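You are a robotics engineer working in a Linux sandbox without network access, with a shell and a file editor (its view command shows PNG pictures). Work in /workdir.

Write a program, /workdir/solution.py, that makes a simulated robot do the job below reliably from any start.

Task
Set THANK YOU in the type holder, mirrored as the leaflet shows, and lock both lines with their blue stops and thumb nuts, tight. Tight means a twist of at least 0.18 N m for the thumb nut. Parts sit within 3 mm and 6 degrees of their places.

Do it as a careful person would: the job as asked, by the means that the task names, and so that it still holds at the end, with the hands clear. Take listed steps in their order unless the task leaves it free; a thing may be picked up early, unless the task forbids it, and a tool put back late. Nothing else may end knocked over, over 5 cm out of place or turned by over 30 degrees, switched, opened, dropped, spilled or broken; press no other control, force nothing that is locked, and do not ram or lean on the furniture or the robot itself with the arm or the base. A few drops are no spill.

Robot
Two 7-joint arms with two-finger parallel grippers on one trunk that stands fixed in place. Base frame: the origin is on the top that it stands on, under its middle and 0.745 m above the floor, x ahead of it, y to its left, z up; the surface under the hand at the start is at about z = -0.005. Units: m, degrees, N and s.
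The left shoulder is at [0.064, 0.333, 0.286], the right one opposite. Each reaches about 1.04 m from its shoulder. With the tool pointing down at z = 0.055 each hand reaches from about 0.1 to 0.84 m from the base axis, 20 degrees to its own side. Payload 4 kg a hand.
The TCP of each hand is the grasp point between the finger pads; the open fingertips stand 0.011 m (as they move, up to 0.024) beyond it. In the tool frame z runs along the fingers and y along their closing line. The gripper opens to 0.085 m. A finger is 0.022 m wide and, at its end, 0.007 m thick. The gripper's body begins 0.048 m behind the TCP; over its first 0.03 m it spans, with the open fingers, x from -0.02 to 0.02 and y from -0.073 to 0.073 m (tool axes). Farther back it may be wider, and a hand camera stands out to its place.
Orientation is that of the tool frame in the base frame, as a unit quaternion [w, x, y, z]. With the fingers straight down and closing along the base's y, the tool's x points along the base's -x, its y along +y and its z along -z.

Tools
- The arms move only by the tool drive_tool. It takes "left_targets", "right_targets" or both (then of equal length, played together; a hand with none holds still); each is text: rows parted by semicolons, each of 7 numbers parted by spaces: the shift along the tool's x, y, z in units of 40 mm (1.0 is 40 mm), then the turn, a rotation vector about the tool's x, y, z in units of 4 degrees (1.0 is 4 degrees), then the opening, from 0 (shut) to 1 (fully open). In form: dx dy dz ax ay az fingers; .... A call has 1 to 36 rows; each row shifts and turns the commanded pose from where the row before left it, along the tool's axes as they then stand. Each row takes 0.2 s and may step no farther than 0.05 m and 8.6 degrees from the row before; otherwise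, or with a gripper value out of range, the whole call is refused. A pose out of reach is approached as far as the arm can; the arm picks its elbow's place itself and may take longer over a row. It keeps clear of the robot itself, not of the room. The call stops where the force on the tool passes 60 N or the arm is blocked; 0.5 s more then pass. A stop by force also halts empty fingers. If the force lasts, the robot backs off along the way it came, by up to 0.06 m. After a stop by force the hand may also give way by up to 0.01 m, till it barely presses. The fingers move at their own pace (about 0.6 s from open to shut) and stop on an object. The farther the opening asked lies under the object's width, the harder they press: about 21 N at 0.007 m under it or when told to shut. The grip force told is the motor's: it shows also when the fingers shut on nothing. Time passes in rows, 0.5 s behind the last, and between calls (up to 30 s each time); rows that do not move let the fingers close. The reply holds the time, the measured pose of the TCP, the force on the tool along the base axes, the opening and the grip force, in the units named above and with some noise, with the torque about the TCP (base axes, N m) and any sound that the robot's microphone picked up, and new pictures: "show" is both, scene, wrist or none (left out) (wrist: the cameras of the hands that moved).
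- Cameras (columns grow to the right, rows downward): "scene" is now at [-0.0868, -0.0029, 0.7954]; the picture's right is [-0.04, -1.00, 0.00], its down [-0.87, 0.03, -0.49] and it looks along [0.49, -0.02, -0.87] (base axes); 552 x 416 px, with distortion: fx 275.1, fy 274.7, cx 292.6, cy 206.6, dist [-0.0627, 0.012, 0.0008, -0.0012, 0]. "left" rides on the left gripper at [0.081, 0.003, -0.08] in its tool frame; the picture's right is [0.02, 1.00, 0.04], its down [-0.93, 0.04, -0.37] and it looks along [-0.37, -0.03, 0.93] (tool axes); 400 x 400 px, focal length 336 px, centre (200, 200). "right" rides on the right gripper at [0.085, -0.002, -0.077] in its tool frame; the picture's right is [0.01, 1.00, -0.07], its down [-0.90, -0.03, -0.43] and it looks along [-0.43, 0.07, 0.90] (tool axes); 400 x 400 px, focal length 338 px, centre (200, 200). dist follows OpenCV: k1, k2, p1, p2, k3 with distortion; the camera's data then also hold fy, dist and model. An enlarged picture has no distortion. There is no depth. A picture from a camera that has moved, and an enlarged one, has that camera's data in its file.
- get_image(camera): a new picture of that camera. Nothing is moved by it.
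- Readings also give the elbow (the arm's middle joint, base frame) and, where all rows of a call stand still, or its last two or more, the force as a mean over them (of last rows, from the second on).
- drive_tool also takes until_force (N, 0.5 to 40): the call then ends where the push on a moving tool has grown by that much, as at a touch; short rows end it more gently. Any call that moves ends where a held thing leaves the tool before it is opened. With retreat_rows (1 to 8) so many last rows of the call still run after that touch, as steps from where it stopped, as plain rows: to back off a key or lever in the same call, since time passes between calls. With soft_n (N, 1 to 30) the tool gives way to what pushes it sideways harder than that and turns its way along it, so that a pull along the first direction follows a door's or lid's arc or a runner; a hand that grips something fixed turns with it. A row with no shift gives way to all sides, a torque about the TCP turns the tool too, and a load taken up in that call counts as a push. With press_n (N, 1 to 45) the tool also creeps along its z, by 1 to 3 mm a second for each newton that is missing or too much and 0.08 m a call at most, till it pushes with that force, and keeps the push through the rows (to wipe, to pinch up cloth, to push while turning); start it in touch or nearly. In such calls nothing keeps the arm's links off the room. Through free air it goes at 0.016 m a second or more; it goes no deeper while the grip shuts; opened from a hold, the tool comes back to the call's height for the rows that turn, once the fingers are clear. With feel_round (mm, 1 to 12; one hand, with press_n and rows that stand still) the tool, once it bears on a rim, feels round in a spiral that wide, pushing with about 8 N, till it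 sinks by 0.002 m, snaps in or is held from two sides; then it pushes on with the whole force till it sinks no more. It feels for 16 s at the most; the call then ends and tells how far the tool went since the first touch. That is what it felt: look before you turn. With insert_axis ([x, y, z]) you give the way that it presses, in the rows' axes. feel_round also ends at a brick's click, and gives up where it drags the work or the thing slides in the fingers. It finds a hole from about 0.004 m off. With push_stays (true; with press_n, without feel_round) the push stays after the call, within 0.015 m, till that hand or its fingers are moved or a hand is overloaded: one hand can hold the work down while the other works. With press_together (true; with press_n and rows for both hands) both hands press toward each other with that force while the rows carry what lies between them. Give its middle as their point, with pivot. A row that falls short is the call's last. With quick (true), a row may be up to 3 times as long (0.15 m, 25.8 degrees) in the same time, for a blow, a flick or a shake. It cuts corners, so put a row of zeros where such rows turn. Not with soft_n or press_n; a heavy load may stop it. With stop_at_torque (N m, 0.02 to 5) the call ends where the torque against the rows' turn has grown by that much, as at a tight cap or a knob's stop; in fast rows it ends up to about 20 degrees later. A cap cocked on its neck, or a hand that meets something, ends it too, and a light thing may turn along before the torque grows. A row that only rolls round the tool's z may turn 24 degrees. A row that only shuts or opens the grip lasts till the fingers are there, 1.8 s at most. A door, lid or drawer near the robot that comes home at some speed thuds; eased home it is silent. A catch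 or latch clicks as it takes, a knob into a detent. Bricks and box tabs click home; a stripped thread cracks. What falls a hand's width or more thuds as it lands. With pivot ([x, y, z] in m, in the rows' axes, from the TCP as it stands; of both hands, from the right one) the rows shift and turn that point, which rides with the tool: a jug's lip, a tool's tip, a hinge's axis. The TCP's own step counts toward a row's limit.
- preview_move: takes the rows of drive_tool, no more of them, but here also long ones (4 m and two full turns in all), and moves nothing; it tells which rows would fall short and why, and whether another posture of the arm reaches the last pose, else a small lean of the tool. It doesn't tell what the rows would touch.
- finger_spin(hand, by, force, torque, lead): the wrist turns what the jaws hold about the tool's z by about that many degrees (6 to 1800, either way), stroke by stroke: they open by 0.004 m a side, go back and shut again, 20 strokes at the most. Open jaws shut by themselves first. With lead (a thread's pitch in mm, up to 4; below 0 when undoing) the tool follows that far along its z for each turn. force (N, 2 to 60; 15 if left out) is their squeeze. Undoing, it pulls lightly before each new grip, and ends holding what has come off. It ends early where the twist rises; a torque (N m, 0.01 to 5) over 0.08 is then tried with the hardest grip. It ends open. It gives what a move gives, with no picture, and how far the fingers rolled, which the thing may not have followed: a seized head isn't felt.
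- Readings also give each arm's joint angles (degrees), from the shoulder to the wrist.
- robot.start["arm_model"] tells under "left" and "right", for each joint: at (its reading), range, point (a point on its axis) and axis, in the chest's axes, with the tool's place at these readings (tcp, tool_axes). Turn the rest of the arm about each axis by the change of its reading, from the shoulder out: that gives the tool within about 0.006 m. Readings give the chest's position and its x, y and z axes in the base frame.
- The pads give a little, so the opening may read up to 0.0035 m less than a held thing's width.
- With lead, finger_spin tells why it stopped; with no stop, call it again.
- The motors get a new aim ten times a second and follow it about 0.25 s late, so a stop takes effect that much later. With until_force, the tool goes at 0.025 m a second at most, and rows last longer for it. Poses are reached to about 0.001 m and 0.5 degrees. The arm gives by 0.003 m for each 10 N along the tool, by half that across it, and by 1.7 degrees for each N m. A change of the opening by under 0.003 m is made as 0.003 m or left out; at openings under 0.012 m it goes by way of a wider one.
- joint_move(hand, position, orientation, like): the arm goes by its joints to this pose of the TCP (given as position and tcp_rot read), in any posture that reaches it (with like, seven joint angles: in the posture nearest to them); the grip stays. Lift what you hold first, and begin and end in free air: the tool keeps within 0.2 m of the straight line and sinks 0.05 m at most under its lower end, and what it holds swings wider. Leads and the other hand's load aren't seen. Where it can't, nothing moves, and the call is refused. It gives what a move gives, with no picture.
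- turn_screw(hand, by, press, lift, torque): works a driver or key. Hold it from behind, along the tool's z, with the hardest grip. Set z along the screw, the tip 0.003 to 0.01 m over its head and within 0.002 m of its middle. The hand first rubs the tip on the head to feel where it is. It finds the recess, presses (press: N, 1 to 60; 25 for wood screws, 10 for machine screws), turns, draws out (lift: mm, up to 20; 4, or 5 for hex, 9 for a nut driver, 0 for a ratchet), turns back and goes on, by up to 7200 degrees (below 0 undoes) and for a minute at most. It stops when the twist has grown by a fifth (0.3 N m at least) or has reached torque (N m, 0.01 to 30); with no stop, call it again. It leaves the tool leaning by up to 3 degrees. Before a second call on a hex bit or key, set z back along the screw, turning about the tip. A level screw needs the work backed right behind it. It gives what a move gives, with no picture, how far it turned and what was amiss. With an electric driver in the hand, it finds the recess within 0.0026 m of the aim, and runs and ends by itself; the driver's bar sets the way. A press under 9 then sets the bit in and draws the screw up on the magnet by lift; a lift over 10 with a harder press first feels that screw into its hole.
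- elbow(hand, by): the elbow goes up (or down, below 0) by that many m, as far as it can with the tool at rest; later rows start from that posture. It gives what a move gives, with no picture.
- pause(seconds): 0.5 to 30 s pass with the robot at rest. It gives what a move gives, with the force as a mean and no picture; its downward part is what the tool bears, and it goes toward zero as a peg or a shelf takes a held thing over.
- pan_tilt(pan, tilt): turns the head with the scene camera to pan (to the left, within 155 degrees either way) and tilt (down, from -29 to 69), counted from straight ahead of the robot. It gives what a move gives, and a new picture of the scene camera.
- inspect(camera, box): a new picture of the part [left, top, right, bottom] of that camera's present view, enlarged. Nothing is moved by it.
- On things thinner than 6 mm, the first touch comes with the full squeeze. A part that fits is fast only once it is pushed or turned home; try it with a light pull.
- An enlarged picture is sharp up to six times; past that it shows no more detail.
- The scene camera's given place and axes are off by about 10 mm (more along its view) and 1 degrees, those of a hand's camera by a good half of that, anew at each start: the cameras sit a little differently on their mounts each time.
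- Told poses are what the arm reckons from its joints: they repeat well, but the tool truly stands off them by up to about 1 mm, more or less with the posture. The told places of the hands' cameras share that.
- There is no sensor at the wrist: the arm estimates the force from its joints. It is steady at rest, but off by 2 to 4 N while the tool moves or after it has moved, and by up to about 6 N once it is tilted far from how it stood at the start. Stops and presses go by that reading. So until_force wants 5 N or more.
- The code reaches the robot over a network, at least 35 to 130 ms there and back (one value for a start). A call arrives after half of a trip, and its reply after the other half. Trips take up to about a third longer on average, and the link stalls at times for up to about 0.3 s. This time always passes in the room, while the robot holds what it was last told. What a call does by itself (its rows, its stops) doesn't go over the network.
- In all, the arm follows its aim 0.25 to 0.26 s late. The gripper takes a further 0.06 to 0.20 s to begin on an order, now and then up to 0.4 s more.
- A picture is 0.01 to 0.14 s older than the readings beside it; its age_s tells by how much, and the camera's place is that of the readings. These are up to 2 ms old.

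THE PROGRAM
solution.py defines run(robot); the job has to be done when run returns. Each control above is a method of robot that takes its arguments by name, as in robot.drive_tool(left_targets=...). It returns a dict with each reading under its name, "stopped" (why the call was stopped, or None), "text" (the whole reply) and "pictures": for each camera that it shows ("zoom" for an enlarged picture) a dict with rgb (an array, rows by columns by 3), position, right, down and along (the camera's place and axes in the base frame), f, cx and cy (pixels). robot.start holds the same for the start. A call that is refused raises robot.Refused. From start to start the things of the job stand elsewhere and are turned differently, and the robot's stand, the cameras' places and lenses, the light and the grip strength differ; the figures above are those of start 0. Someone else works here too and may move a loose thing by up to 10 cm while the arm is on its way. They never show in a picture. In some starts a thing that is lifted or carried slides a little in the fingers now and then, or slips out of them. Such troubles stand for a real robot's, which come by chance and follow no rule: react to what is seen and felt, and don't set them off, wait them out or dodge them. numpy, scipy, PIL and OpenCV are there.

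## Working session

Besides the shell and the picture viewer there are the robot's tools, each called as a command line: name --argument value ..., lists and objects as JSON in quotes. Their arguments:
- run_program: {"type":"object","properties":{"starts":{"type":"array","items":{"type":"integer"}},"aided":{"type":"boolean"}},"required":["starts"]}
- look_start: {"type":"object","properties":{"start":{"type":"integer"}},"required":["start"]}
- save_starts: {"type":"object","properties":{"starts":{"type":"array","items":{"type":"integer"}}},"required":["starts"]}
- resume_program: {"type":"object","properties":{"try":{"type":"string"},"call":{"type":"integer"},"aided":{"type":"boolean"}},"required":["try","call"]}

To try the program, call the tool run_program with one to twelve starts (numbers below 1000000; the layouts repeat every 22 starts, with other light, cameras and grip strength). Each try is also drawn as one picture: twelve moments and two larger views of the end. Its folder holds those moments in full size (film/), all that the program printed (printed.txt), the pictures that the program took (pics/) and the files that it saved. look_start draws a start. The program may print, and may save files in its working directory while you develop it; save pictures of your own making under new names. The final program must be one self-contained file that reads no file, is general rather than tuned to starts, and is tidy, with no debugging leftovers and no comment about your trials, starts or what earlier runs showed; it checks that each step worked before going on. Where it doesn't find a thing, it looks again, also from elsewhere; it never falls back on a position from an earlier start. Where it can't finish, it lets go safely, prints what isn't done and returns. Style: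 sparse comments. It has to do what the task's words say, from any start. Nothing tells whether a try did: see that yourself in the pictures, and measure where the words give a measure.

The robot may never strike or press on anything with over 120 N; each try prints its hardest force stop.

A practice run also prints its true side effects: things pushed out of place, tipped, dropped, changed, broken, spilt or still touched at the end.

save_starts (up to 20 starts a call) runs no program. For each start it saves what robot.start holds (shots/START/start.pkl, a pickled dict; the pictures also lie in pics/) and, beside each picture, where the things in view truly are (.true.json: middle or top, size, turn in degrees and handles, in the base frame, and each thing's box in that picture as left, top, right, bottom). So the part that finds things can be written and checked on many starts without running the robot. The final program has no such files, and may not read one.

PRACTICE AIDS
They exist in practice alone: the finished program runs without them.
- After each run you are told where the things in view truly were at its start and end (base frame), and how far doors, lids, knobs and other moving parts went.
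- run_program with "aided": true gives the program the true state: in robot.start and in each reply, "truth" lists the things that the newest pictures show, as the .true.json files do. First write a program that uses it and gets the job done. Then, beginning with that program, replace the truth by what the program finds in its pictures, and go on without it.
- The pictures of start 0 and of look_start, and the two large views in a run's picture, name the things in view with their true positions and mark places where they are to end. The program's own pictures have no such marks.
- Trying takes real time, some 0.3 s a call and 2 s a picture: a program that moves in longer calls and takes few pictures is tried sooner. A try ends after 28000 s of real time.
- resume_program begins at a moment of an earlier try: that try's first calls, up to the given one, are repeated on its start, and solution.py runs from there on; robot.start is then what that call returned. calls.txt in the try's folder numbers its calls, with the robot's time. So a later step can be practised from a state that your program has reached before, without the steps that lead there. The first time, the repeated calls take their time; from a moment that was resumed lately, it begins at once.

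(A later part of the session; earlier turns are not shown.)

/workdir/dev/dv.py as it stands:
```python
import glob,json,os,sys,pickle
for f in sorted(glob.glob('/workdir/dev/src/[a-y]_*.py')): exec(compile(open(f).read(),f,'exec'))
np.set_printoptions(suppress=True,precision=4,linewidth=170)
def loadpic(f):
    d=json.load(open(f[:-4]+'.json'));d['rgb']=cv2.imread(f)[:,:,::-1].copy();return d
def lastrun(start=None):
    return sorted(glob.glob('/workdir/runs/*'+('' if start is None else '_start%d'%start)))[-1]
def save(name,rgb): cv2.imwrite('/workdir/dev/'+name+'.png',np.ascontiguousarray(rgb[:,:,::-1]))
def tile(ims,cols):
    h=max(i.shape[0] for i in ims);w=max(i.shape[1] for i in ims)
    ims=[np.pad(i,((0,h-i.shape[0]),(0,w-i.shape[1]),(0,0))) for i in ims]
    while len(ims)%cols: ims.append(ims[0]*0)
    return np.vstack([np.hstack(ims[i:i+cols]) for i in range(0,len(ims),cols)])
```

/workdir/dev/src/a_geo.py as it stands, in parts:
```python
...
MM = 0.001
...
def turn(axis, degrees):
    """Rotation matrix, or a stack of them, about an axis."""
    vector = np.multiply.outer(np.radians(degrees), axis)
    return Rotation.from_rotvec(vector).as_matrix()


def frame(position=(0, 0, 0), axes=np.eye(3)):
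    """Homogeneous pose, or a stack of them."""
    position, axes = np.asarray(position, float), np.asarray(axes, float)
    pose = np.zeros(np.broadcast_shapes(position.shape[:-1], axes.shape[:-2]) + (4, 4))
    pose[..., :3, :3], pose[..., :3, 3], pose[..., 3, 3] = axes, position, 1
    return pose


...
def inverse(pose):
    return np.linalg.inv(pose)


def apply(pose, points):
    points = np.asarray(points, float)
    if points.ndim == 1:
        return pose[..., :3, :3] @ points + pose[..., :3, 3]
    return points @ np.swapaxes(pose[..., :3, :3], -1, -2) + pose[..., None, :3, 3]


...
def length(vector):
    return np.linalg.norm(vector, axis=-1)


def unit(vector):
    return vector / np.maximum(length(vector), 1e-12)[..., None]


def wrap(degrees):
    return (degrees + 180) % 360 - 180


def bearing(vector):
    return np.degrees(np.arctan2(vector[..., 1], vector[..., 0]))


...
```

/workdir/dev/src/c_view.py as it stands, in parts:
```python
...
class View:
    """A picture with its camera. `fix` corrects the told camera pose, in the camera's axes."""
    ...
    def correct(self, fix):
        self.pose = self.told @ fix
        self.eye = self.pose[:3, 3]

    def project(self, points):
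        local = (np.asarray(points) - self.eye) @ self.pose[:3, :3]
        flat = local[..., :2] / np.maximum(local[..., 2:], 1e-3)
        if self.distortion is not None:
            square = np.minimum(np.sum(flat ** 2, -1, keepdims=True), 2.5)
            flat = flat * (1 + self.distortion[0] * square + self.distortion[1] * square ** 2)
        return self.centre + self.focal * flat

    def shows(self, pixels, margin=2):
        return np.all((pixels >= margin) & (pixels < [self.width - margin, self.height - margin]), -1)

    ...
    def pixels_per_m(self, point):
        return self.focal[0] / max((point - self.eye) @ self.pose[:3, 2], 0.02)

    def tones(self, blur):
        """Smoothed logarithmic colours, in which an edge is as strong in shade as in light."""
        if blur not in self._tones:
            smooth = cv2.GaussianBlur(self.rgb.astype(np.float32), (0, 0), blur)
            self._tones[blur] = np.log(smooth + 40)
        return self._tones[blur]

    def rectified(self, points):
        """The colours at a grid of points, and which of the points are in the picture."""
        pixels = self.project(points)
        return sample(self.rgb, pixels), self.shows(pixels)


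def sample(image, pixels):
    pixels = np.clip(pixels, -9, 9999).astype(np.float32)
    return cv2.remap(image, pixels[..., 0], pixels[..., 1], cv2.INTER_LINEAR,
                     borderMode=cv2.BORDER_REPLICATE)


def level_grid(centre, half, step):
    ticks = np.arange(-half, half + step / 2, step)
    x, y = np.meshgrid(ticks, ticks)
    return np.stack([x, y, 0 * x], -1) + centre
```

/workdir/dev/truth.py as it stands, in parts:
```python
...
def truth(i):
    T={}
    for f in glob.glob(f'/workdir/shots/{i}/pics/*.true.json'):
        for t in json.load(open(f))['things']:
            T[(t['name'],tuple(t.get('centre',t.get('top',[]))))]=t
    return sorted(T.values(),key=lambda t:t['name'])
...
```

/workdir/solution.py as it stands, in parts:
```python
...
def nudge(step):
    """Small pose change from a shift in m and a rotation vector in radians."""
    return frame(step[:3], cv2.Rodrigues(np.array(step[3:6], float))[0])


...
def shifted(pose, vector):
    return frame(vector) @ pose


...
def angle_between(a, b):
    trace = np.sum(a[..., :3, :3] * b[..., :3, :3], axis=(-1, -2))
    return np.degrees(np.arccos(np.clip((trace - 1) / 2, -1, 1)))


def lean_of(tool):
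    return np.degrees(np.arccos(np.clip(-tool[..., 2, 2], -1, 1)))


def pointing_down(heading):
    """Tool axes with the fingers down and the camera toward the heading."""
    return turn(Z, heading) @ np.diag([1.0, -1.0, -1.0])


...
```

```bash
cd /workdir; cat > dev/src/d_edges.py <<'E'

def outline(x0, x1, y0, y1, z):
    """The four edges of a level rectangle, anticlockwise from above."""
    corners = np.array([[x0, y0, z], [x1, y0, z], [x1, y1, z], [x0, y1, z]], float)
    return np.stack([corners, np.roll(corners, -1, 0)], 1)


def strokes_along(edges, spacing):
    """Cuts edges into short strokes; each is its middle and a point a little farther on."""
    strokes = []
    for start, end in edges:
        count = max(1, int(length(end - start) / spacing))
        middles = start + np.outer((np.arange(count) + 0.5) / count, end - start)
        strokes.append(np.stack([middles, middles + 0.2 * MM * unit(end - start)], 1))
    return np.concatenate(strokes)


def nearest_edges(view, strokes, reach, sense=None):
    """Finds the edge across each stroke (in pixels). Sense is +1 if its left is the brighter."""
    tangent = unit(strokes[:, 1] - strokes[:, 0])
    normal = np.column_stack([tangent[:, 1], -tangent[:, 0]])
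    offsets = np.arange(-reach - 1, reach + 1.25, 0.5)
    line = strokes[:, :1] + offsets[:, None] * normal[:, None]
    profile = sum(sample(view.tones(0.8), line + s * tangent[:, None]) for s in (-1.5, 0, 1.5)) / 3
    change = profile[:, 2:] - profile[:, :-2]
    strength = length(change) / np.sqrt(3)
    if sense is not None:
        strength = np.where(sense[:, None] == 0, strength, sense[:, None] * change.mean(-1))
    offsets = offsets[2:-2]
    before, middle, after = strength[:, :-2], strength[:, 1:-1], strength[:, 2:]
    peaks = np.where((middle >= before) & (middle >= after), np.maximum(middle, 0), 0)
    best = np.argmax(np.sqrt(peaks) * np.exp(-0.5 * (offsets / reach) ** 2), 1)
    pick = np.arange(len(best)), best
    bend = np.minimum(before[pick] - 2 * middle[pick] + after[pick], -1e-6)
    offset = offsets[best] + np.clip(0.25 * (before[pick] - after[pick]) / bend, -0.25, 0.25)
    weight = np.clip((peaks[pick] - 0.008) / 0.02, 0, 1) * view.shows(strokes[:, 0], 4)
    return strokes[:, 0] + offset[:, None] * normal, normal, weight, offset


def fit_edges(views, draw, spreads, reaches, senses=None):
    """Fits a model to edges. draw(values) gives its strokes in each view, in pixels; the
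    values start at zero and are expected within their spreads. Also gives the share of
    strokes in each view that end up on an edge."""
    spreads = np.asarray(spreads, float)
    senses = senses or [None] * len(views)
    scaled = np.zeros(len(spreads))

    def search(reach):
        return [nearest_edges(view, strokes, reach, sense)
                for view, strokes, sense in zip(views, draw(scaled * spreads), senses)]

    def middles(values):
        return np.concatenate(draw(values * spreads))[:, 0]

    for reach in reaches:
        target, normal, weight, _ = (np.concatenate(part) for part in zip(*search(reach)))
        here = middles(scaled)
        slopes = np.column_stack([np.sum((middles(scaled + 1e-3 * step) - here) * normal, 1) / 1e-3
                                  for step in np.eye(len(spreads))])
        misses = np.sum((target - here) * normal, 1)
        change = np.zeros(len(spreads))
        for width in (reach, reach / 2, reach / 3, reach / 4):
            trust = weight / (1 + ((misses - slopes @ change) / width) ** 2) ** 2
            change = np.linalg.solve(slopes.T @ (slopes * trust[:, None]) + np.eye(len(spreads)),
                                     slopes.T @ (misses * trust) - scaled)
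        scaled = scaled + change
    shares = [float(np.mean(weight * (abs(offset) < 1.2))) for _, _, weight, offset in search(2)]
    return scaled * spreads, shares

E
cat > dev/src/e_holder.py <<'E'

# ---------------------------------------------------------------- the holder
# Its frame lies on the rim, between the channels' closed ends; x points away from the studs
# and y toward the first line. Sizes are nominal and are scaled to what is seen.

CHANNEL_Y, CHANNEL_WIDTH, CHANNEL_LENGTH = 24.2 * MM, 23.5 * MM, 163.5 * MM
BODY_X, BODY_HALF_WIDTH = (-171 * MM, 7.3 * MM), 48.5 * MM
LABEL_X, LABEL_HALF_WIDTH = (-92 * MM, -10.7 * MM), 5.6 * MM
HOLDER_MIDDLE = np.array([-82 * MM, 0, 0])
HOLDER_HEIGHT = 16 * MM


def holder_strokes():
    """Strokes along the channels' rims and round the label, and which side is the brighter."""
    rims = [outline(-CHANNEL_LENGTH, 0, y - CHANNEL_WIDTH / 2, y + CHANNEL_WIDTH / 2, 0)
            for y in (CHANNEL_Y, -CHANNEL_Y)]
    rims = strokes_along(np.concatenate(rims), 3 * MM)
    label = strokes_along(outline(*LABEL_X, -LABEL_HALF_WIDTH, LABEL_HALF_WIDTH, 0), 3 * MM)
    return np.concatenate([rims, label]), np.repeat([-1, 1], [len(rims), len(label)])


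def holder_shades(points):
    """Rough brightness of the holder and the table round it."""
    x, y = points[..., 0], abs(points[..., 1])
    shade = np.ones(x.shape, np.float32)
    shade[(x > BODY_X[0] - 13 * MM) & (x < BODY_X[1] + 13 * MM) & (y < 39 * MM)] = 0.1
    shade[(x > BODY_X[0]) & (x < BODY_X[1]) & (y < BODY_HALF_WIDTH)] = 0.4
    shade[(x > -CHANNEL_LENGTH) & (x < 0) & (abs(y - CHANNEL_Y) < CHANNEL_WIDTH / 2)] = 0
    shade[(x > LABEL_X[0]) & (x < LABEL_X[1]) & (y < LABEL_HALF_WIDTH)] = 1.2
    return shade


def spot_holder(view, centre, half, step):
    """The likeliest poses of the holder within a square of the table, as (likeness, pose)."""
    def band(image):
        return cv2.GaussianBlur(image, (0, 0), 1) - cv2.GaussianBlur(image, (0, 0), 0.02 / step)

    grid = level_grid(centre, half + 0.12, step)
    colours, inside = view.rectified(grid)
    tone = band(np.log(colours.astype(np.float32).mean(-1) + 40)) * inside
    patch = level_grid([0, 0, 0], 0.12, step)
    headings = np.arange(0, 360, 5)
    likeness = np.stack([
        cv2.matchTemplate(tone, band(holder_shades(patch @ turn(Z, heading) + HOLDER_MIDDLE)),
                          cv2.TM_CCOEFF_NORMED) for heading in headings])
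    edge = len(patch) // 2
    middles = grid[edge:, edge:][:likeness.shape[1], :likeness.shape[2]]
    likeness *= view.shows(view.project(middles))
    found = []
    for _ in range(3):
        k, row, column = np.unravel_index(np.argmax(likeness), likeness.shape)
        pose = frame(middles[row, column], turn(Z, headings[k])) @ frame(-HOLDER_MIDDLE)
        found.append((float(likeness[k, row, column]), pose))
        likeness[:, length(middles - middles[row, column]) < 0.08] = 0
    return found

E
cat > dev/t1.py <<'E'
exec(open('/workdir/dev/dv.py').read())
sys.path.insert(0,'dev');from truth import truth
import time
allp=[]
for i in list(range(24))+[44]:
    d=pickle.load(open(f'shots/{i}/start.pkl','rb'));v=View(d['pictures']['scene'])
    t=time.time();F=spot_holder(v,[0.25,0,0.01],0.7,0.004);H=F[0][1]
    T=truth(i);L=[t for t in T if t['name']=='leaflet']
    M=H@frame(HOLDER_MIDDLE)
    allp+=[apply(inverse(M),t['centre']) for t in T if t['name'] not in('leaflet','type board')]
    print(i,[round(f[0],2) for f in F],M[:2,3],bearing(H[:3,0]).round(),'leaflet',L and (apply(inverse(M),L[0]['centre']),wrap(L[0]['yaw']-bearing(H[:3,0])).round().item(),L[0]['size']))
allp=np.array(allp);print(np.percentile(allp,[0,5,50,95,100],axis=0))
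E
python3 dev/t1.py
```

```text
0 [0.7, 0.54, 0.53] [0.326 0.052] 40.0 leaflet (array([0.1292, 0.2022, 0.111 ]), -1.0, [0.399, 0.183, 0.252])
1 [0.72, 0.56, 0.52] [ 0.262 -0.384] -50.0 leaflet (array([-0.1014,  0.2587,  0.116 ]), 1.0, [0.418, 0.192, 0.264])
2 [0.63, 0.46, 0.45] [ 0.334 -0.352] -45.0 leaflet (array([0.046 , 0.2779, 0.113 ]), -3.0, [0.413, 0.189, 0.261])
3 [0.68, 0.58, 0.48] [ 0.382 -0.384] -40.0 leaflet (array([0.0177, 0.2668, 0.117 ]), 4.0, [0.413, 0.189, 0.261])
4 [0.7, 0.57, 0.51] [ 0.31  -0.348] -40.0 leaflet (array([0.0333, 0.2668, 0.125 ]), 3.0, [0.449, 0.206, 0.284])
5 [0.74, 0.48, 0.45] [ 0.266 -0.292] -50.0 leaflet (array([0.0442, 0.2409, 0.123 ]), 0.0, [0.428, 0.196, 0.27])
6 [0.7, 0.56, 0.46] [0.134 0.24 ] 95.0 leaflet []
7 [0.74, 0.52, 0.48] [ 0.31  -0.344] -40.0 leaflet (array([0.0861, 0.2785, 0.125 ]), -13.0, [0.455, 0.209, 0.287])
8 [0.76, 0.57, 0.53] [0.426 0.204] 40.0 leaflet (array([0.0779, 0.2453, 0.105 ]), 13.0, [0.393, 0.18, 0.248])
9 [0.67, 0.51, 0.47] [ 0.414 -0.368] -40.0 leaflet (array([-0.0523,  0.2537,  0.111 ]), 3.0, [0.388, 0.178, 0.245])
10 [0.71, 0.55, 0.52] [0.41  0.352] 50.0 leaflet (array([0.0354, 0.2908, 0.114 ]), 12.0, [0.396, 0.182, 0.25])
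11 [0.69, 0.51, 0.5] [ 0.25  -0.392] -50.0 leaflet (array([0.0696, 0.251 , 0.124 ]), -6.0, [0.447, 0.205, 0.282])
12 [0.72, 0.5, 0.46] [ 0.338 -0.384] -50.0 leaflet (array([-0.0967,  0.2783,  0.115 ]), 4.0, [0.406, 0.186, 0.256])
13 [0.72, 0.51, 0.48] [ 0.334 -0.36 ] -50.0 leaflet (array([0.1158, 0.2422, 0.105 ]), 5.0, [0.389, 0.178, 0.246])
14 [0.75, 0.54, 0.51] [0.474 0.156] 40.0 leaflet (array([0.0761, 0.2821, 0.105 ]), -13.0, [0.396, 0.181, 0.25])
15 [0.69, 0.54, 0.48] [ 0.362 -0.44 ] -45.0 leaflet (array([0.0255, 0.222 , 0.112 ]), 3.0, [0.395, 0.181, 0.25])
16 [0.73, 0.54, 0.46] [ 0.302 -0.3  ] -40.0 leaflet (array([0.0525, 0.2751, 0.11  ]), 3.0, [0.393, 0.18, 0.249])
17 [0.76, 0.52, 0.5] [ 0.314 -0.4  ] -45.0 leaflet []
18 [0.65, 0.53, 0.5] [ 0.326 -0.344] -45.0 leaflet (array([-0.0099,  0.2899,  0.12  ]), 7.0, [0.439, 0.202, 0.278])
19 [0.67, 0.59, 0.51] [ 0.322 -0.352] -50.0 leaflet (array([-0.0263,  0.2767,  0.12  ]), 7.0, [0.429, 0.197, 0.271])
20 [0.79, 0.56, 0.52] [0.382 0.344] 50.0 leaflet (array([0.0794, 0.2507, 0.13  ]), -7.0, [0.45, 0.206, 0.284])
21 [0.74, 0.5, 0.49] [0.414 0.24 ] 45.0 leaflet (array([0.1478, 0.2652, 0.124 ]), 5.0, [0.434, 0.199, 0.274])
22 [0.69, 0.55, 0.5] [0.354 0.052] 40.0 leaflet (array([0.1078, 0.2202, 0.111 ]), -1.0, [0.399, 0.183, 0.252])
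23 [0.71, 0.51, 0.48] [ 0.262 -0.396] -50.0 leaflet (array([-0.1106,  0.2664,  0.116 ]), 1.0, [0.418, 0.192, 0.264])
44 [0.72, 0.57, 0.53] [0.318 0.056] 40.0 leaflet (array([0.1328, 0.194 , 0.111 ]), -1.0, [0.399, 0.183, 0.252])
[[-0.4115 -0.2418 -0.014 ]
 [-0.2361 -0.2017 -0.011 ]
 [ 0.0693 -0.0659 -0.005 ]
 [ 0.3756  0.1074  0.004 ]
 [ 0.4378  0.1797  0.009 ]]
```

```bash
cd /workdir; cat > dev/src/b_kin.py <<'E'

# ---------------------------------------------------------------- arm model

SHOULDER_Z, UPPER_ARM, FOREARM, HAND = 0.286, 0.4208, 0.3143, 0.3095
SPAN = (0.252, 0.729)
FULL_GAP, FINGER_HALF_WIDTH = 0.085, 0.011


def tip_reach(gap):
    """How far the fingertips stand beyond the TCP."""
    return np.sqrt(0.057 ** 2 - (gap / 2 - 0.0058) ** 2) - 0.0326


def finger_balls(gap):
    """The fingers as balls (x, y, z, radius) in the tool frame."""
    y, tip = gap / 2 / MM, tip_reach(gap) / MM
    balls = [(x, y + dy, tip - dz, 0) for x in (-11, -5.5, 0, 5.5, 11) for dy in (0, 7.5)
             for dz in (0, 7, 14, 22)]
    balls += [(x, y + 9, tip - dz, 5) for x in (-3, 3) for dz in (14, 22, 32)]
    balls = np.array(balls) * MM
    return np.concatenate([balls, balls * [1, -1, 1, 1]])


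def hand_balls(gap):
    """Knuckles, gripper body, wrist and cameras as balls in the tool frame."""
    y = gap / 2 / MM
    balls = [(x, y + dy, -27, 12) for x in (-8, 8) for dy in (5, 20)]
    balls += [(0, 12, -66, 20), (0, min(53, y + 28), -58, 20), (0, 45, -85, 20), (50, 25, -160, 25)]
    balls += [(x, -side, z, radius) for x, side, z, radius in balls]
    balls += [(0, 0, z, 42) for z in (-110, -150, -190, -230, -270)]
    balls += [(0, 0, -310, 55), (88, 0, -92, 28), (55, 0, -120, 25)]
    return np.array(balls) * MM


def elbow_up(base, tool):
    """Joint angles, elbow and wrist of an arm whose elbow is over its shoulder-wrist line."""
    shoulder = base + SHOULDER_Z * Z
    wrist = tool[..., :3, 3] - HAND * tool[..., :3, 2]
    way = wrist - shoulder
    cosine = (length(way) ** 2 - UPPER_ARM ** 2 - FOREARM ** 2) / (2 * UPPER_ARM * FOREARM)
    bend = np.arccos(np.clip(cosine, -1, 1))
    pitch = np.arctan2(length(way[..., :2]), way[..., 2])
    pitch -= np.arctan2(FOREARM * np.sin(bend), UPPER_ARM + FOREARM * np.cos(bend))
    swing, pitch, bend = bearing(way), np.degrees(pitch), np.degrees(bend)
    upper = turn(Z, swing) @ turn(Y, pitch)
    hand = np.swapaxes(upper @ turn(Y, bend), -1, -2) @ tool[..., :3, :3]
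    twist = bearing(hand[..., :, 2])
    flex = np.degrees(np.arccos(np.clip(hand[..., 2, 2], -1, 1)))
    roll = np.degrees(np.arctan2(-hand[..., 2, 1], hand[..., 2, 0]))
    flip = abs(twist) > 90
    joints = np.stack([swing, pitch, 0 * swing, bend, wrap(twist + 180 * flip),
                       np.where(flip, -flex, flex), wrap(roll + 180 * flip)], -1)
    return joints, shoulder + UPPER_ARM * upper[..., :, 2], wrist


def to_polar(base, tool):
    """A tool pose as the wrist's swing and radius, the TCP's height, the lean and the heading."""
    way = tool[..., :3, 3] - HAND * tool[..., :3, 2] - base
    swing = bearing(way)
    axes = turn(Z, -swing) @ tool[..., :3, :3]
    lean = unit(np.cross(-Z, axes[..., :, 2])) * lean_of(tool)[..., None]
    upright = Rotation.from_rotvec(-lean, degrees=True).as_matrix() @ axes
    return np.stack([swing, length(way[..., :2]), tool[..., 2, 3], lean[..., 0], lean[..., 1],
                     bearing(upright[..., :, 0])], -1)


def from_polar(base, polar):
    """The inverse of to_polar, with the radius drawn into the arm's span."""
    swing, radius, height, lean_x, lean_y, heading = np.moveaxis(np.asarray(polar, float), -1, 0)
    lean = Rotation.from_rotvec(np.stack([lean_x, lean_y, 0 * swing], -1), degrees=True)
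    axes = turn(Z, swing) @ lean.as_matrix() @ pointing_down(heading)
    wrist_z = height - HAND * axes[..., 2, 2]
    near, far = (np.sqrt(np.maximum(span ** 2 - (wrist_z - SHOULDER_Z) ** 2, 0.01)) for span in SPAN)
    wrist = base + turn(Z, swing)[..., :, 0] * np.clip(radius, near, far)[..., None]
    return frame(wrist + wrist_z[..., None] * Z + HAND * axes[..., :, 2], axes)


def strain(base, tool):
    """A cost that grows toward the ends of the arm's reach and is infinite beyond them."""
    joints, _, wrist = elbow_up(base, tool)
    span = length(wrist - base - SHOULDER_Z * Z)
    heading = abs(to_polar(base, tool)[..., 5])
    fine = ((span > SPAN[0] - 1e-6) & (span < SPAN[1] + 1e-6) & (heading < 150)
            & (abs(joints[..., 0]) < 150) & (abs(joints[..., 5]) < 112)
            & (length((wrist - base)[..., :2]) > 0.16))
    cost = (np.maximum(0.28 - span, 0) * 300 + np.maximum(span - 0.69, 0) * 200
            + np.maximum(heading - 100, 0) * 0.15)
    return np.where(fine, cost, np.inf)


class Obstacles:
    """The table, boxes (pose of the middle, half sizes) and rods (two ends and a radius)."""

    def __init__(self, table, boxes=(), rods=()):
        self.table, self.boxes, self.rods = table, list(boxes), list(rods)

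    def distance(self, points):
        nearest = points[..., 2] - self.table
        for pose, half in self.boxes:
            beyond = abs((points - pose[:3, 3]) @ pose[:3, :3]) - half
            outside = length(np.maximum(beyond, 0)) + np.minimum(beyond.max(-1), 0)
            nearest = np.minimum(nearest, outside)
        for start, end, radius in self.rods:
            share = np.clip((points - start) @ (end - start) / length(end - start) ** 2, 0, 1)
            nearest = np.minimum(nearest, length(points - start - share[..., None] * (end - start)) - radius)
        return nearest

    def clearance(self, tool, balls):
        return np.min(self.distance(apply(tool, balls[:, :3])) - balls[:, 3], -1)

    def arm_clearance(self, base, tool, gap):
        """Clearance of the arm and the hand, but for the fingers."""
        _, elbow, wrist = elbow_up(base, tool)
        shares = np.linspace(0, 1, 6)[:, None]
        fore = elbow[..., None, :] * (1 - shares) + wrist[..., None, :] * shares
        upper = elbow[..., None, :] * (1 - shares / 2) + (base + SHOULDER_Z * Z) * shares / 2
        links = self.distance(np.concatenate([fore, upper], -2)).min(-1) - 0.05
        return np.minimum(links, self.clearance(tool, hand_balls(gap)))

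    def hides(self, eye, target):
        """Whether something stands in a line of sight."""
        shares = np.linspace(0.03, 0.9, 16)[:, None]
        return self.distance(eye[..., None, :] * (1 - shares) + target[..., None, :] * shares).min(-1) < 0

E
cat > dev/src/g_arm.py <<'E'

# ---------------------------------------------------------------- motion

class Setback(Exception):
    """A step did not work; it may be tried again."""


class Arm:
    """One arm, with the pose last commanded (aim) and its latest readings."""

    def __init__(self, robot, side):
        self.robot, self.side = robot, side
        self.sign = 1 if side == "left" else -1
        self.base = np.array(robot.start["arm_model"][side]["point"][0]) * [1, 1, 0]
        self.read(robot.start)
        self.aim, self.gap = self.pose, min(self.opening, FULL_GAP)
        picture = robot.start["pictures"].get(side) or robot.get_image(camera=side)["pictures"][side]
        self.lens = View(picture)
        self.told_mount = inverse(self.pose) @ self.lens.told
        self.fix = np.eye(4)
        self.holder = None
        self.parked = False

    def read(self, reply):
        def reading(name):
            return np.array(reply[f"{self.side}_{name}"], float)

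        axes = Rotation.from_quat(np.roll(reading("tcp_rot"), -1)).as_matrix()
        self.pose = frame(reading("position"), axes)
        self.force, self.torque = reading("wrist_force"), reading("ft_torque")
        self.joints, self.elbow = reading("joint angles"), reading("elbow")
        self.opening = float(reading("opening"))
        return reply

    def mount(self):
        return self.told_mount @ self.fix

    def rods(self):
        shoulder = self.base + SHOULDER_Z * Z
        wrist = apply(self.pose, -HAND * Z)
        return [(shoulder, self.elbow, 0.062), (self.elbow, wrist, 0.06),
                (wrist, apply(self.pose, -0.04 * Z), 0.09)]

    def rows(self, poses, step, swing):
        """Rows that lead from the aim through the poses, and the pose after each row."""
        rows, stations, here = [], [], self.aim
        for goal in poses:
            way = goal[:3, 3] - here[:3, 3]
            spin = Rotation.from_matrix(here[:3, :3].T @ goal[:3, :3]).as_rotvec()
            count = int(np.ceil(max(length(way) / step, np.degrees(length(spin)) / swing, 1)))
            for _ in range(count):
                shift = here[:3, :3].T @ way / count
                numbers = [*shift / 0.04, *np.degrees(spin) / count / 4, self.gap / FULL_GAP]
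                rows.append(" ".join(f"{number:.5f}" for number in numbers))
                here = here @ nudge([*shift, *spin / count])
                stations.append(here)
        return rows, stations

    def can_follow(self, poses):
        rows, _ = self.rows(poses, 0.3, 60)
        reply = self.robot.preview_move(**{f"{self.side}_targets": ";".join(rows[:36])})
        return "short" not in reply["text"]

    def drive(self, poses, step=0.035, swing=7.5, gap=None, touching=False, **options):
        """Drives through the poses, and gives the reason if the robot stopped early."""
        if gap is not None:
            self.gap = float(np.clip(gap, 0, FULL_GAP))
        rows, stations = self.rows(poses, step, swing)
        for first in range(0, len(rows), 36):
            targets = {f"{self.side}_targets": ";".join(rows[first:first + 36])}
            reply = self.read(self.robot.drive_tool(**targets, **options))
            self.aim = stations[first:first + 36][-1]
            if reply["stopped"] or "press_n" in options:
                self.aim = self.pose
                if not options:
                    raise Setback(reply["stopped"])
                return reply["stopped"]
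            if touching:
                continue
            miss = self.pose[:3, 3] - self.aim[:3, 3]
            if length(miss) > 4 * MM or angle_between(self.pose, self.aim) > 2:
                self.aim = self.pose
                raise Setback(f"the {self.side} arm fell short by {length(miss) / MM:.0f} mm")
            # The robot keeps its own aim; in free air ours is drawn toward it by the readings.
            spin = Rotation.from_matrix(self.aim[:3, :3].T @ self.pose[:3, :3]).as_rotvec()
            self.aim = shifted(self.aim, 0.2 * miss) @ nudge([0, 0, 0, *0.2 * spin])
        return None

    def set_gap(self, gap, touching=False):
        self.drive([self.aim] * 3, gap=gap, touching=touching)

    def raise_elbow(self, tool):
        """Goes by the joints to a pose, in the posture that the plans reckon with."""
        like = elbow_up(self.base, tool)[0] * [-self.sign, 1, 1, 1, self.sign, 1, self.sign]
        orientation = np.roll(Rotation.from_matrix(tool[:3, :3]).as_quat(), 1)
        reply = self.read(self.robot.joint_move(hand=self.side, position=tool[:3, 3].tolist(),
                                                orientation=orientation.tolist(), like=like.tolist()))
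        self.aim = self.pose if reply["stopped"] else tool

    def photo(self):
        return View(self.robot.get_image(camera=self.side)["pictures"][self.side], self.fix)

    def close_up(self, point, radius):
        """An enlarged picture of the ball of that radius round a point."""
        lens = self.lens
        lens.told = self.pose @ self.told_mount
        lens.correct(self.fix)
        half = int(np.clip(radius * lens.pixels_per_m(point), lens.width / 12 + 1, lens.width / 2))
        u, v = np.clip(lens.project(point), half, lens.width - half).astype(int).tolist()
        reply = self.robot.inspect(camera=self.side, box=[u - half, v - half, u + half, v + half])
        return View(reply["pictures"]["zoom"], self.fix)


def plan_route(base, start, goal, obstacles, gap, load=None):
    """The lowest clear way that rises from the start, swings round and sinks to the goal."""
    first, last = to_polar(base, start), to_polar(base, goal)
    change = abs(last - first)
    sweep = max(change[0] + length(change[3:5]), abs((last - first)[0] + (last - first)[5]))
    count = int(max(sweep / 7, length(goal[:3, 3] - start[:3, 3]) / 0.03)) + 2
    shares = np.linspace(0, 1, count)
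    tips = finger_balls(gap) if load is None else np.concatenate([finger_balls(gap), load])

    def clearance(tools):
        return np.minimum(obstacles.arm_clearance(base, tools, gap), obstacles.clearance(tools, tips))

    def climb(a, b):
        return np.linspace(a, b, int(abs(b[2] - a[2]) / 0.03) + 2)[1:-1]

    needed = min(0.02, clearance(np.stack([start, goal])).min() - 2 * MM)
    low = min(first[2], last[2])
    detours = itertools.product((0, 0.03, 0.07, 0.12, 0.2, 0.28), (0, -0.06, 0.06, -0.14, 0.14, -0.25))
    for lift, bulge in sorted(detours, key=lambda detour: detour[0] + abs(detour[1])):
        across = first + np.outer(shares, last - first)
        across[:, 1] += bulge * np.sqrt(np.sin(np.pi * shares).clip(0))
        across[:, 2] = np.maximum(across[:, 2], low + lift)
        polar = np.concatenate([climb(first, across[0]), across, climb(across[-1], last)])
        tools = from_polar(base, polar)
        inner = np.minimum(length(polar - first), length(polar - last)) > 1e-9
        bent = abs(elbow_up(base, tools)[0][:, 5]) > 115
        if not np.any(inner & (bent | (clearance(tools) < needed))):
            return [*tools[inner], goal]
    return None


def viewpoints(arm, target, distance):
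    """Tool poses of many headings and leans from which the hand's camera looks at a point."""
    leans = [np.eye(3)] + [turn(turn(Z, side) @ X, lean)
                           for lean in (14, 28, 42) for side in range(0, 360, 45)]
    headings = pointing_down(bearing(target - arm.base) + np.arange(-140, 141, 20))
    axes = (np.array(leans)[:, None] @ headings).reshape(-1, 3, 3)
    return frame(target - axes @ apply(arm.mount(), distance * unit(Z - 0.08 * Y)), axes)

E
cat > dev/collect.py <<'E'
import time,pickle
class Job:
    def __init__(s,robot):
        s.robot=robot;s.arms=[Arm(robot,'left'),Arm(robot,'right')];s.table=0.3;s.boxes=[]
    def other(s,a): return s.arms[a is s.arms[0]]
    def obstacles(s,a):
        rods=[(b.base,b.base+0.3*Z,0.05) for b in s.arms]+[(0*Z,0.3*Z,0.05),(0.3*Z,np.array([-0.14,0,0.85]),0.06)]+s.other(a).rods()
        return Obstacles(s.table,s.boxes,rods)
    def travel(s,a,goal):
        r=plan_route(a.base,a.aim,goal,s.obstacles(a),a.gap)
        if r is None: raise Setback('no route')
        a.drive(r)
        print(a.side,len(r),a.joints.tolist(),to_polar(a.base,goal).round(2).tolist())
        if abs(a.joints[2])>40:
            try: a.raise_elbow(goal)
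            except s.robot.Refused as e: print('REF',e)
    def look(s,a,target,dist,want=-Z,rel=None,lean=None):
        T=np.concatenate([viewpoints(a,target,d) for d in dist]);ob=s.obstacles(a)
        eye=(T@a.mount())[:,:3,3]
        cost=np.degrees(np.arccos(unit(target-eye)@unit(want)))+strain(a.base,T)+0.15*angle_between(T,a.aim)+100*abs(length(eye-target)-dist[0])
        if rel is not None: cost+=abs(to_polar(a.base,T)[:,5]-rel)
        ok=(ob.arm_clearance(a.base,T,a.gap)>0.03)&(ob.clearance(T,finger_balls(a.gap))>0.02)&~Obstacles(-1,ob.boxes,ob.rods).hides(eye,target)
        cost[~ok]=np.inf
        for i in np.argsort(cost)[:5]:
            if np.isfinite(cost[i]):
                try: s.travel(a,T[i]);return True
                except Setback as e: print('SB',e)
        print('NO LOOK',target);return False
def run(robot):
    J=Job(robot);t0=time.time()
    H=spot_holder(View(robot.start['pictures']['scene']),[0.25,0,0.01],0.7,0.004)[0][1]
    for a in J.arms:
        p=to_polar(a.base,a.aim);p[2]=0.38;q=p.copy();q[1:3]=0.4,0.45
        a.drive([from_polar(a.base,p),from_polar(a.base,q)],gap=0.0)
        q[5]=0;q[0]+=a.sign*40;a.raise_elbow(from_polar(a.base,q))
    mid=apply(H,HOLDER_MIDDLE)
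    a=min(J.arms,key=lambda a:abs(length(mid-a.base)-0.42));b=J.other(a)
    J.travel(b,from_polar(b.base,[120*b.sign,0.4,0.45,0,0,0]))
    D=dict(side=a.side,mount=a.told_mount,H0=H,cal=[],leaf=[],survey=[],zoom=[],near=[]);truth={}
    def pic(rep,name):
        for t in rep['truth']: truth[(t['name'],tuple(t['centre']))]=t
        return dict(rep['pictures'][name],opening=a.opening,tool=a.pose,gap=a.gap)
    shot=lambda: pic(robot.get_image(camera=a.side),a.side)
    J.look(a,mid,[0.48,0.52]);D['high']=shot()
    sc,H=spot_holder(View(D['high']),mid,0.06,0.002)[0];print('holder',sc);D['H']=H;mid=apply(H,HOLDER_MIDDLE)
    for dx in(-0.07,0.02,0.11):
        if J.look(a,mid+H[:3,:3]@[dx,0.25,0.12],[0.5,0.45,0.4],H[:3,:3]@[0,0.6,-1]): D['leaf'].append(shot())
    L=[t for t in truth.values() if t['name']=='leaflet']
    if L:
        L=L[0];w,d,h=L['size'];J.boxes.append((frame(L['centre'],turn(Z,L['yaw'])@turn(X,-35)),np.array([w/2,0.01,h/2/0.82])))
    J.table=0.04
    for dx,dy in((0,-0.06),(0.3,-0.04),(-0.27,-0.06)):
        if J.look(a,mid+H[:3,:3]@[dx,dy,0],[0.42,0.36]):
            p=shot();D['survey'].append(p);v=View(p)
            for k,t in list(truth.items()):
                if t['name'] in('leaflet','type board') or k in [z[0] for z in D['zoom']]: continue
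                c=np.array(t['centre']);u=v.project(c)
                if v.shows(u,25) and not(u[1]>260 and abs(u[0]-200)<60) and not Obstacles(-1,[],J.obstacles(a).rods).hides(v.eye,c):
                    u,w=np.clip(u,36,364).astype(int).tolist()
                    D['zoom'].append((k,pic(robot.inspect(camera=a.side,box=[u-36,w-36,u+36,w+36]),'zoom')))
    for rel,dist,want,gap in((-80,0.22,-Z,0),(-40,0.3,-Z+0.3*H[:3,0],0.03),(0,0.2,-Z-0.5*H[:3,0],0.03),(0,0.2,-Z+0.25*H[:3,0],0.06),(40,0.3,-Z+0.3*H[:3,1],0.06),(80,0.22,-Z,0.045)):
        a.gap=gap
        if J.look(a,mid,[dist,dist+0.04],want,rel): D['cal'].append(shot())
    D['truth']=truth
    pickle.dump(D,open('data.pkl','wb'));print('real',time.time()-t0)
E
cat dev/src/[a-g]_*.py dev/collect.py > solution.py
```

```text
(no output)
```

run_program --starts '[0,16]' --aided true

```text
start 0: the program ran to its end; ended at 70 s after 48 calls; force stops 0; side effects: none; picture: runs/008_start0/film.png
truly, at the start (base frame, m): letter t type middle [0.449, 0.152, 0.015], turned 76.0 degrees; letter h type middle [0.363, 0.185, 0.007], turned -166.0 degrees; letter a type middle [0.563, -0.002, 0.007], turned 93.0 degrees; letter n type middle [0.625, 0.111, 0.007], turned 153.0 degrees; letter k type middle [0.51, -0.049, 0.007], turned -154.0 degrees; letter y type middle [0.414, -0.128, 0.007], turned -105.0 degrees; letter o type middle [0.45, 0.231, 0.007], turned -159.0 degrees; letter u type middle [0.526, 0.27, 0.007], turned -104.0 degrees; short spacing block middle [0.131, -0.263, 0.004], turned -91.0 degrees; end stop middle [0.206, -0.115, 0.004], turned -133.0 degrees; long spacing block middle [0.3, -0.238, 0.004], turned -107.0 degrees; end stop middle [0.224, 0.013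, 0.007], turned 120.0 degrees; thumb nut middle [0.289, 0.127, 0.001], turned -111.0 degrees; thumb nut middle [0.423, -0.073, 0.001], turned 105.0 degrees; leaflet middle [0.295, 0.29, 0.121], turned 39.0 degrees; type board middle [0.527, 0.158, -0.001], turned 31.0 degrees
truly, at the end (base frame, m): letter t type middle [0.449, 0.152, 0.015], turned 76.0 degrees; letter h type middle [0.363, 0.185, 0.007], turned -166.0 degrees; letter a type middle [0.563, -0.002, 0.007], turned 93.0 degrees; letter k type middle [0.51, -0.049, 0.007], turned -154.0 degrees; letter y type middle [0.414, -0.128, 0.007], turned -105.0 degrees; letter o type middle [0.45, 0.231, 0.007], turned -159.0 degrees; letter u type middle [0.526, 0.27, 0.007], turned -104.0 degrees; short spacing block middle [0.131, -0.263, 0.004], turned -91.0 degrees; end stop middle [0.206, -0.115, 0.004], turned -133.0 degrees; long spacing block middle [0.3, -0.238, 0.004], turned -107.0 degrees; end stop middle [0.224, 0.013, 0.007], turned 120.0 degrees; thumb nut middle [0.289, 0.127, 0.001], turned -111.0 degrees; thumb nut middle [0.423, -0.073, 0.001], turned 105.0 degrees; leaflet middle [0.295, 0.29, 0.121], turned 39.0 degrees; type board middle [0.527, 0.158, -0.001], turned 31.0 degrees; small tea carton middle [-0.255, -0.591, 0.026], turned 42.0 degrees
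right 22 [-87.3, 14.7, 47.8, 67.0, -11.2, 102.8, 11.7] [-120.0, 0.4, 0.45, 0.0, -0.0, -0.0]
left 19 [44.2, 17.0, -24.4, 74.3, 19.8, 95.4, -100.8] [-61.38, 0.43, 0.39, 13.43, 3.95, 95.12]
holder 0.656679093837738
left 8 [38.8, 1.2, -33.1, 87.1, 5.2, 105.3, -49.4] [-71.51, 0.31, 0.42, 4.44, 13.28, 49.8]
left 4 [30.4, 1.8, -25.8, 78.4, 8.9, 111.3, -26.7] [-55.77, 0.32, 0.46, 7.88, 11.57, 28.44]
left 4 [21.7, 2.3, -18.2, 77.7, 12.0, 108.7, -13.2] [-39.05, 0.32, 0.46, 10.87, 8.82, 15.25]
left 8 [25.4, 6.5, -23.6, 97.6, 4.0, 62.5, -5.1] [-46.58, 0.34, 0.33, 0.39, -13.99, 1.63]
left 11 [-3.2, 21.9, -11.5, 76.8, -4.7, 70.7, 26.0] [-4.45, 0.46, 0.33, -9.1, -10.64, -27.46]
left 20 [68.3, 17.1, -23.0, 84.8, 17.5, 70.0, -57.5] [-85.26, 0.42, 0.33, 9.05, -10.68, 48.4]
left 13 [-2.1, 24.1, -38.5, 123.9, 5.4, 29.1, 66.9] [-28.23, 0.32, 0.13, -12.33, -6.62, -75.95]
left 5 [14.1, 5.5, -33.4, 123.9, 5.7, 37.8, 32.9] [-45.7, 0.27, 0.21, 0.17, -14.0, -38.48]
left 9 [-15.5, 29.7, -40.8, 136.1, -35.3, 12.8, 38.5] [-15.61, 0.27, 0.1, -26.97, -7.53, -8.57]
left 9 [60.6, 17.4, 20.3, 134.9, -25.1, 16.4, 25.7] [-44.54, 0.27, 0.11, -0.11, -14.0, 0.36]
left 6 [94.0, 26.1, 46.3, 101.5, -5.4, 61.3, -23.7] [-61.84, 0.42, 0.21, 13.4, 4.06, 37.66]
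left 6 [69.0, 19.1, 11.2, 124.3, 16.7, 30.4, -88.4] [-60.21, 0.33, 0.13, 12.15, -6.96, 76.03]
real 56.128288984298706

start 16: the program ran to its end; ended at 86 s after 50 calls; force stops 0; side effects: none; picture: runs/008_start16/film.png
truly, at the start (base frame, m): letter t type middle [0.327, -0.504, 0.007], turned -140.0 degrees; letter h type middle [0.58, -0.624, 0.007], turned -28.0 degrees; letter a type middle [0.253, -0.462, 0.007], turned -118.0 degrees; letter n type middle [0.325, -0.451, 0.007], turned -68.0 degrees; letter k type middle [0.399, -0.612, 0.007], turned 172.0 degrees; letter y type middle [0.122, -0.233, 0.007], turned -28.0 degrees; letter o type middle [0.54, -0.445, 0.014], turned -93.0 degrees; letter u type middle [0.399, -0.667, 0.007], turned 148.0 degrees; short spacing block middle [0.206, -0.329, 0.005], turned 33.0 degrees; end stop middle [0.024, -0.246, 0.005], turned -121.0 degrees; long spacing block middle [0.355, -0.237, 0.005], turned -71.0 degrees; end stop middle [0.17, -0.372, 0.005], turned 156.0 degrees; thumb nut middle [0.205, -0.146, 0.001], turned 47.0 degrees; leaflet middle [0.519, -0.123, 0.12], turned -37.0 degrees; type board middle [0.492, -0.487, 0.0], turned -38.0 degrees
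truly, at the end (base frame, m): letter t type middle [0.327, -0.504, 0.007], turned -140.0 degrees; letter a type middle [0.253, -0.462, 0.007], turned -118.0 degrees; letter n type middle [0.325, -0.451, 0.007], turned -68.0 degrees; letter k type middle [0.399, -0.612, 0.007], turned 172.0 degrees; letter y type middle [0.122, -0.233, 0.007], turned -28.0 degrees; letter u type middle [0.399, -0.667, 0.007], turned 148.0 degrees; short spacing block middle [0.206, -0.329, 0.005], turned 33.0 degrees; end stop middle [0.024, -0.246, 0.005], turned -121.0 degrees; long spacing block middle [0.355, -0.237, 0.005], turned -71.0 degrees; end stop middle [0.17, -0.372, 0.005], turned 156.0 degrees; thumb nut middle [0.205, -0.146, 0.001], turned 47.0 degrees; thumb nut middle [0.191, -0.453, 0.001], turned 111.0 degrees; type board middle [0.492, -0.487, 0.0], turned -38.0 degrees; leaflet middle [0.519, -0.123, 0.12], turned -37.0 degrees
left 24 [-85.1, 15.4, 51.3, 67.0, -12.5, 102.9, 12.7] [120.0, 0.4, 0.45, 0.0, -0.0, 0.0]
right 16 [-30.5, -18.8, -32.7, 104.7, 0.3, 81.3, -54.5] [21.47, 0.21, 0.39, -12.84, -5.59, -74.4]
holder 0.7612269520759583
right 9 [-28.9, -32.4, -36.2, 90.8, -14.9, 87.3, -74.1] [65.72, 0.18, 0.5, -25.52, -11.51, -129.36]
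right 6 [-32.3, -26.9, -29.6, 94.1, -14.3, 81.5, -73.3] [38.18, 0.16, 0.49, -17.31, -22.01, -112.64]
right 6 [-36.6, -19.7, -26.3, 94.3, -13.7, 75.6, -74.1] [11.9, 0.19, 0.48, -5.77, -27.4, -95.61]
right 7 [-43.0, -15.2, -41.2, 112.8, 4.2, 78.1, -84.7] [13.69, 0.23, 0.33, -13.6, 3.31, -100.34]
right 9 [5.7, 22.8, 4.2, 82.3, 27.2, 77.5, -92.7] [2.97, 0.47, 0.32, -27.96, 1.45, -87.18]
right 43 [7.8, 23.5, -77.9, 101.8, 4.3, 94.5, 121.4] [64.41, 0.35, 0.32, 9.3, 26.41, 146.13]
right 38 [63.0, 17.6, 43.7, 132.6, 1.6, 39.5, -76.3] [27.96, 0.28, 0.13, -12.37, 6.56, -82.81]
right 12 [48.4, 5.5, -17.6, 135.8, 34.5, 55.2, -64.9] [65.04, 0.23, 0.19, -26.3, 9.6, -39.89]
right 18 [-12.2, 13.7, 5.2, 138.5, -25.7, 34.9, 24.5] [-16.63, 0.25, 0.12, 13.41, 4.01, 1.78]
right 6 [10.7, 10.7, 4.7, 139.2, -1.4, 30.2, 0.2] [6.65, 0.24, 0.12, 0.0, -0.0, -1.49]
right 6 [-2.2, -9.6, 11.1, 136.7, -14.4, 45.9, 47.7] [-14.4, 0.19, 0.21, 12.05, -7.13, 39.55]
right 6 [-6.2, 11.6, 15.5, 136.7, -25.4, 40.5, 107.3] [-18.99, 0.25, 0.13, 13.24, 4.56, 84.15]
real 65.97748732566833
```

```bash
cd /workdir; ls $(ls -d runs/* | tail -1)
```

```text
calls.txt
data.pkl
film
film.png
pics
printed.txt
solution.py
```

```bash
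cd /workdir; python3 - <<'E'
exec(open('/workdir/dev/dv.py').read())
D=pickle.load(open(lastrun(16)+'/data.pkl','rb'))
ims=[p['rgb'] for p in [D['high']]+D['leaf']+D['survey']+D['cal']]+[z[1]['rgb'] for z in D['zoom']][:2]
save('a',cv2.resize(tile(ims,5),None,fx=.8,fy=.8,interpolation=cv2.INTER_AREA))
E
```

```text
(no output)
```

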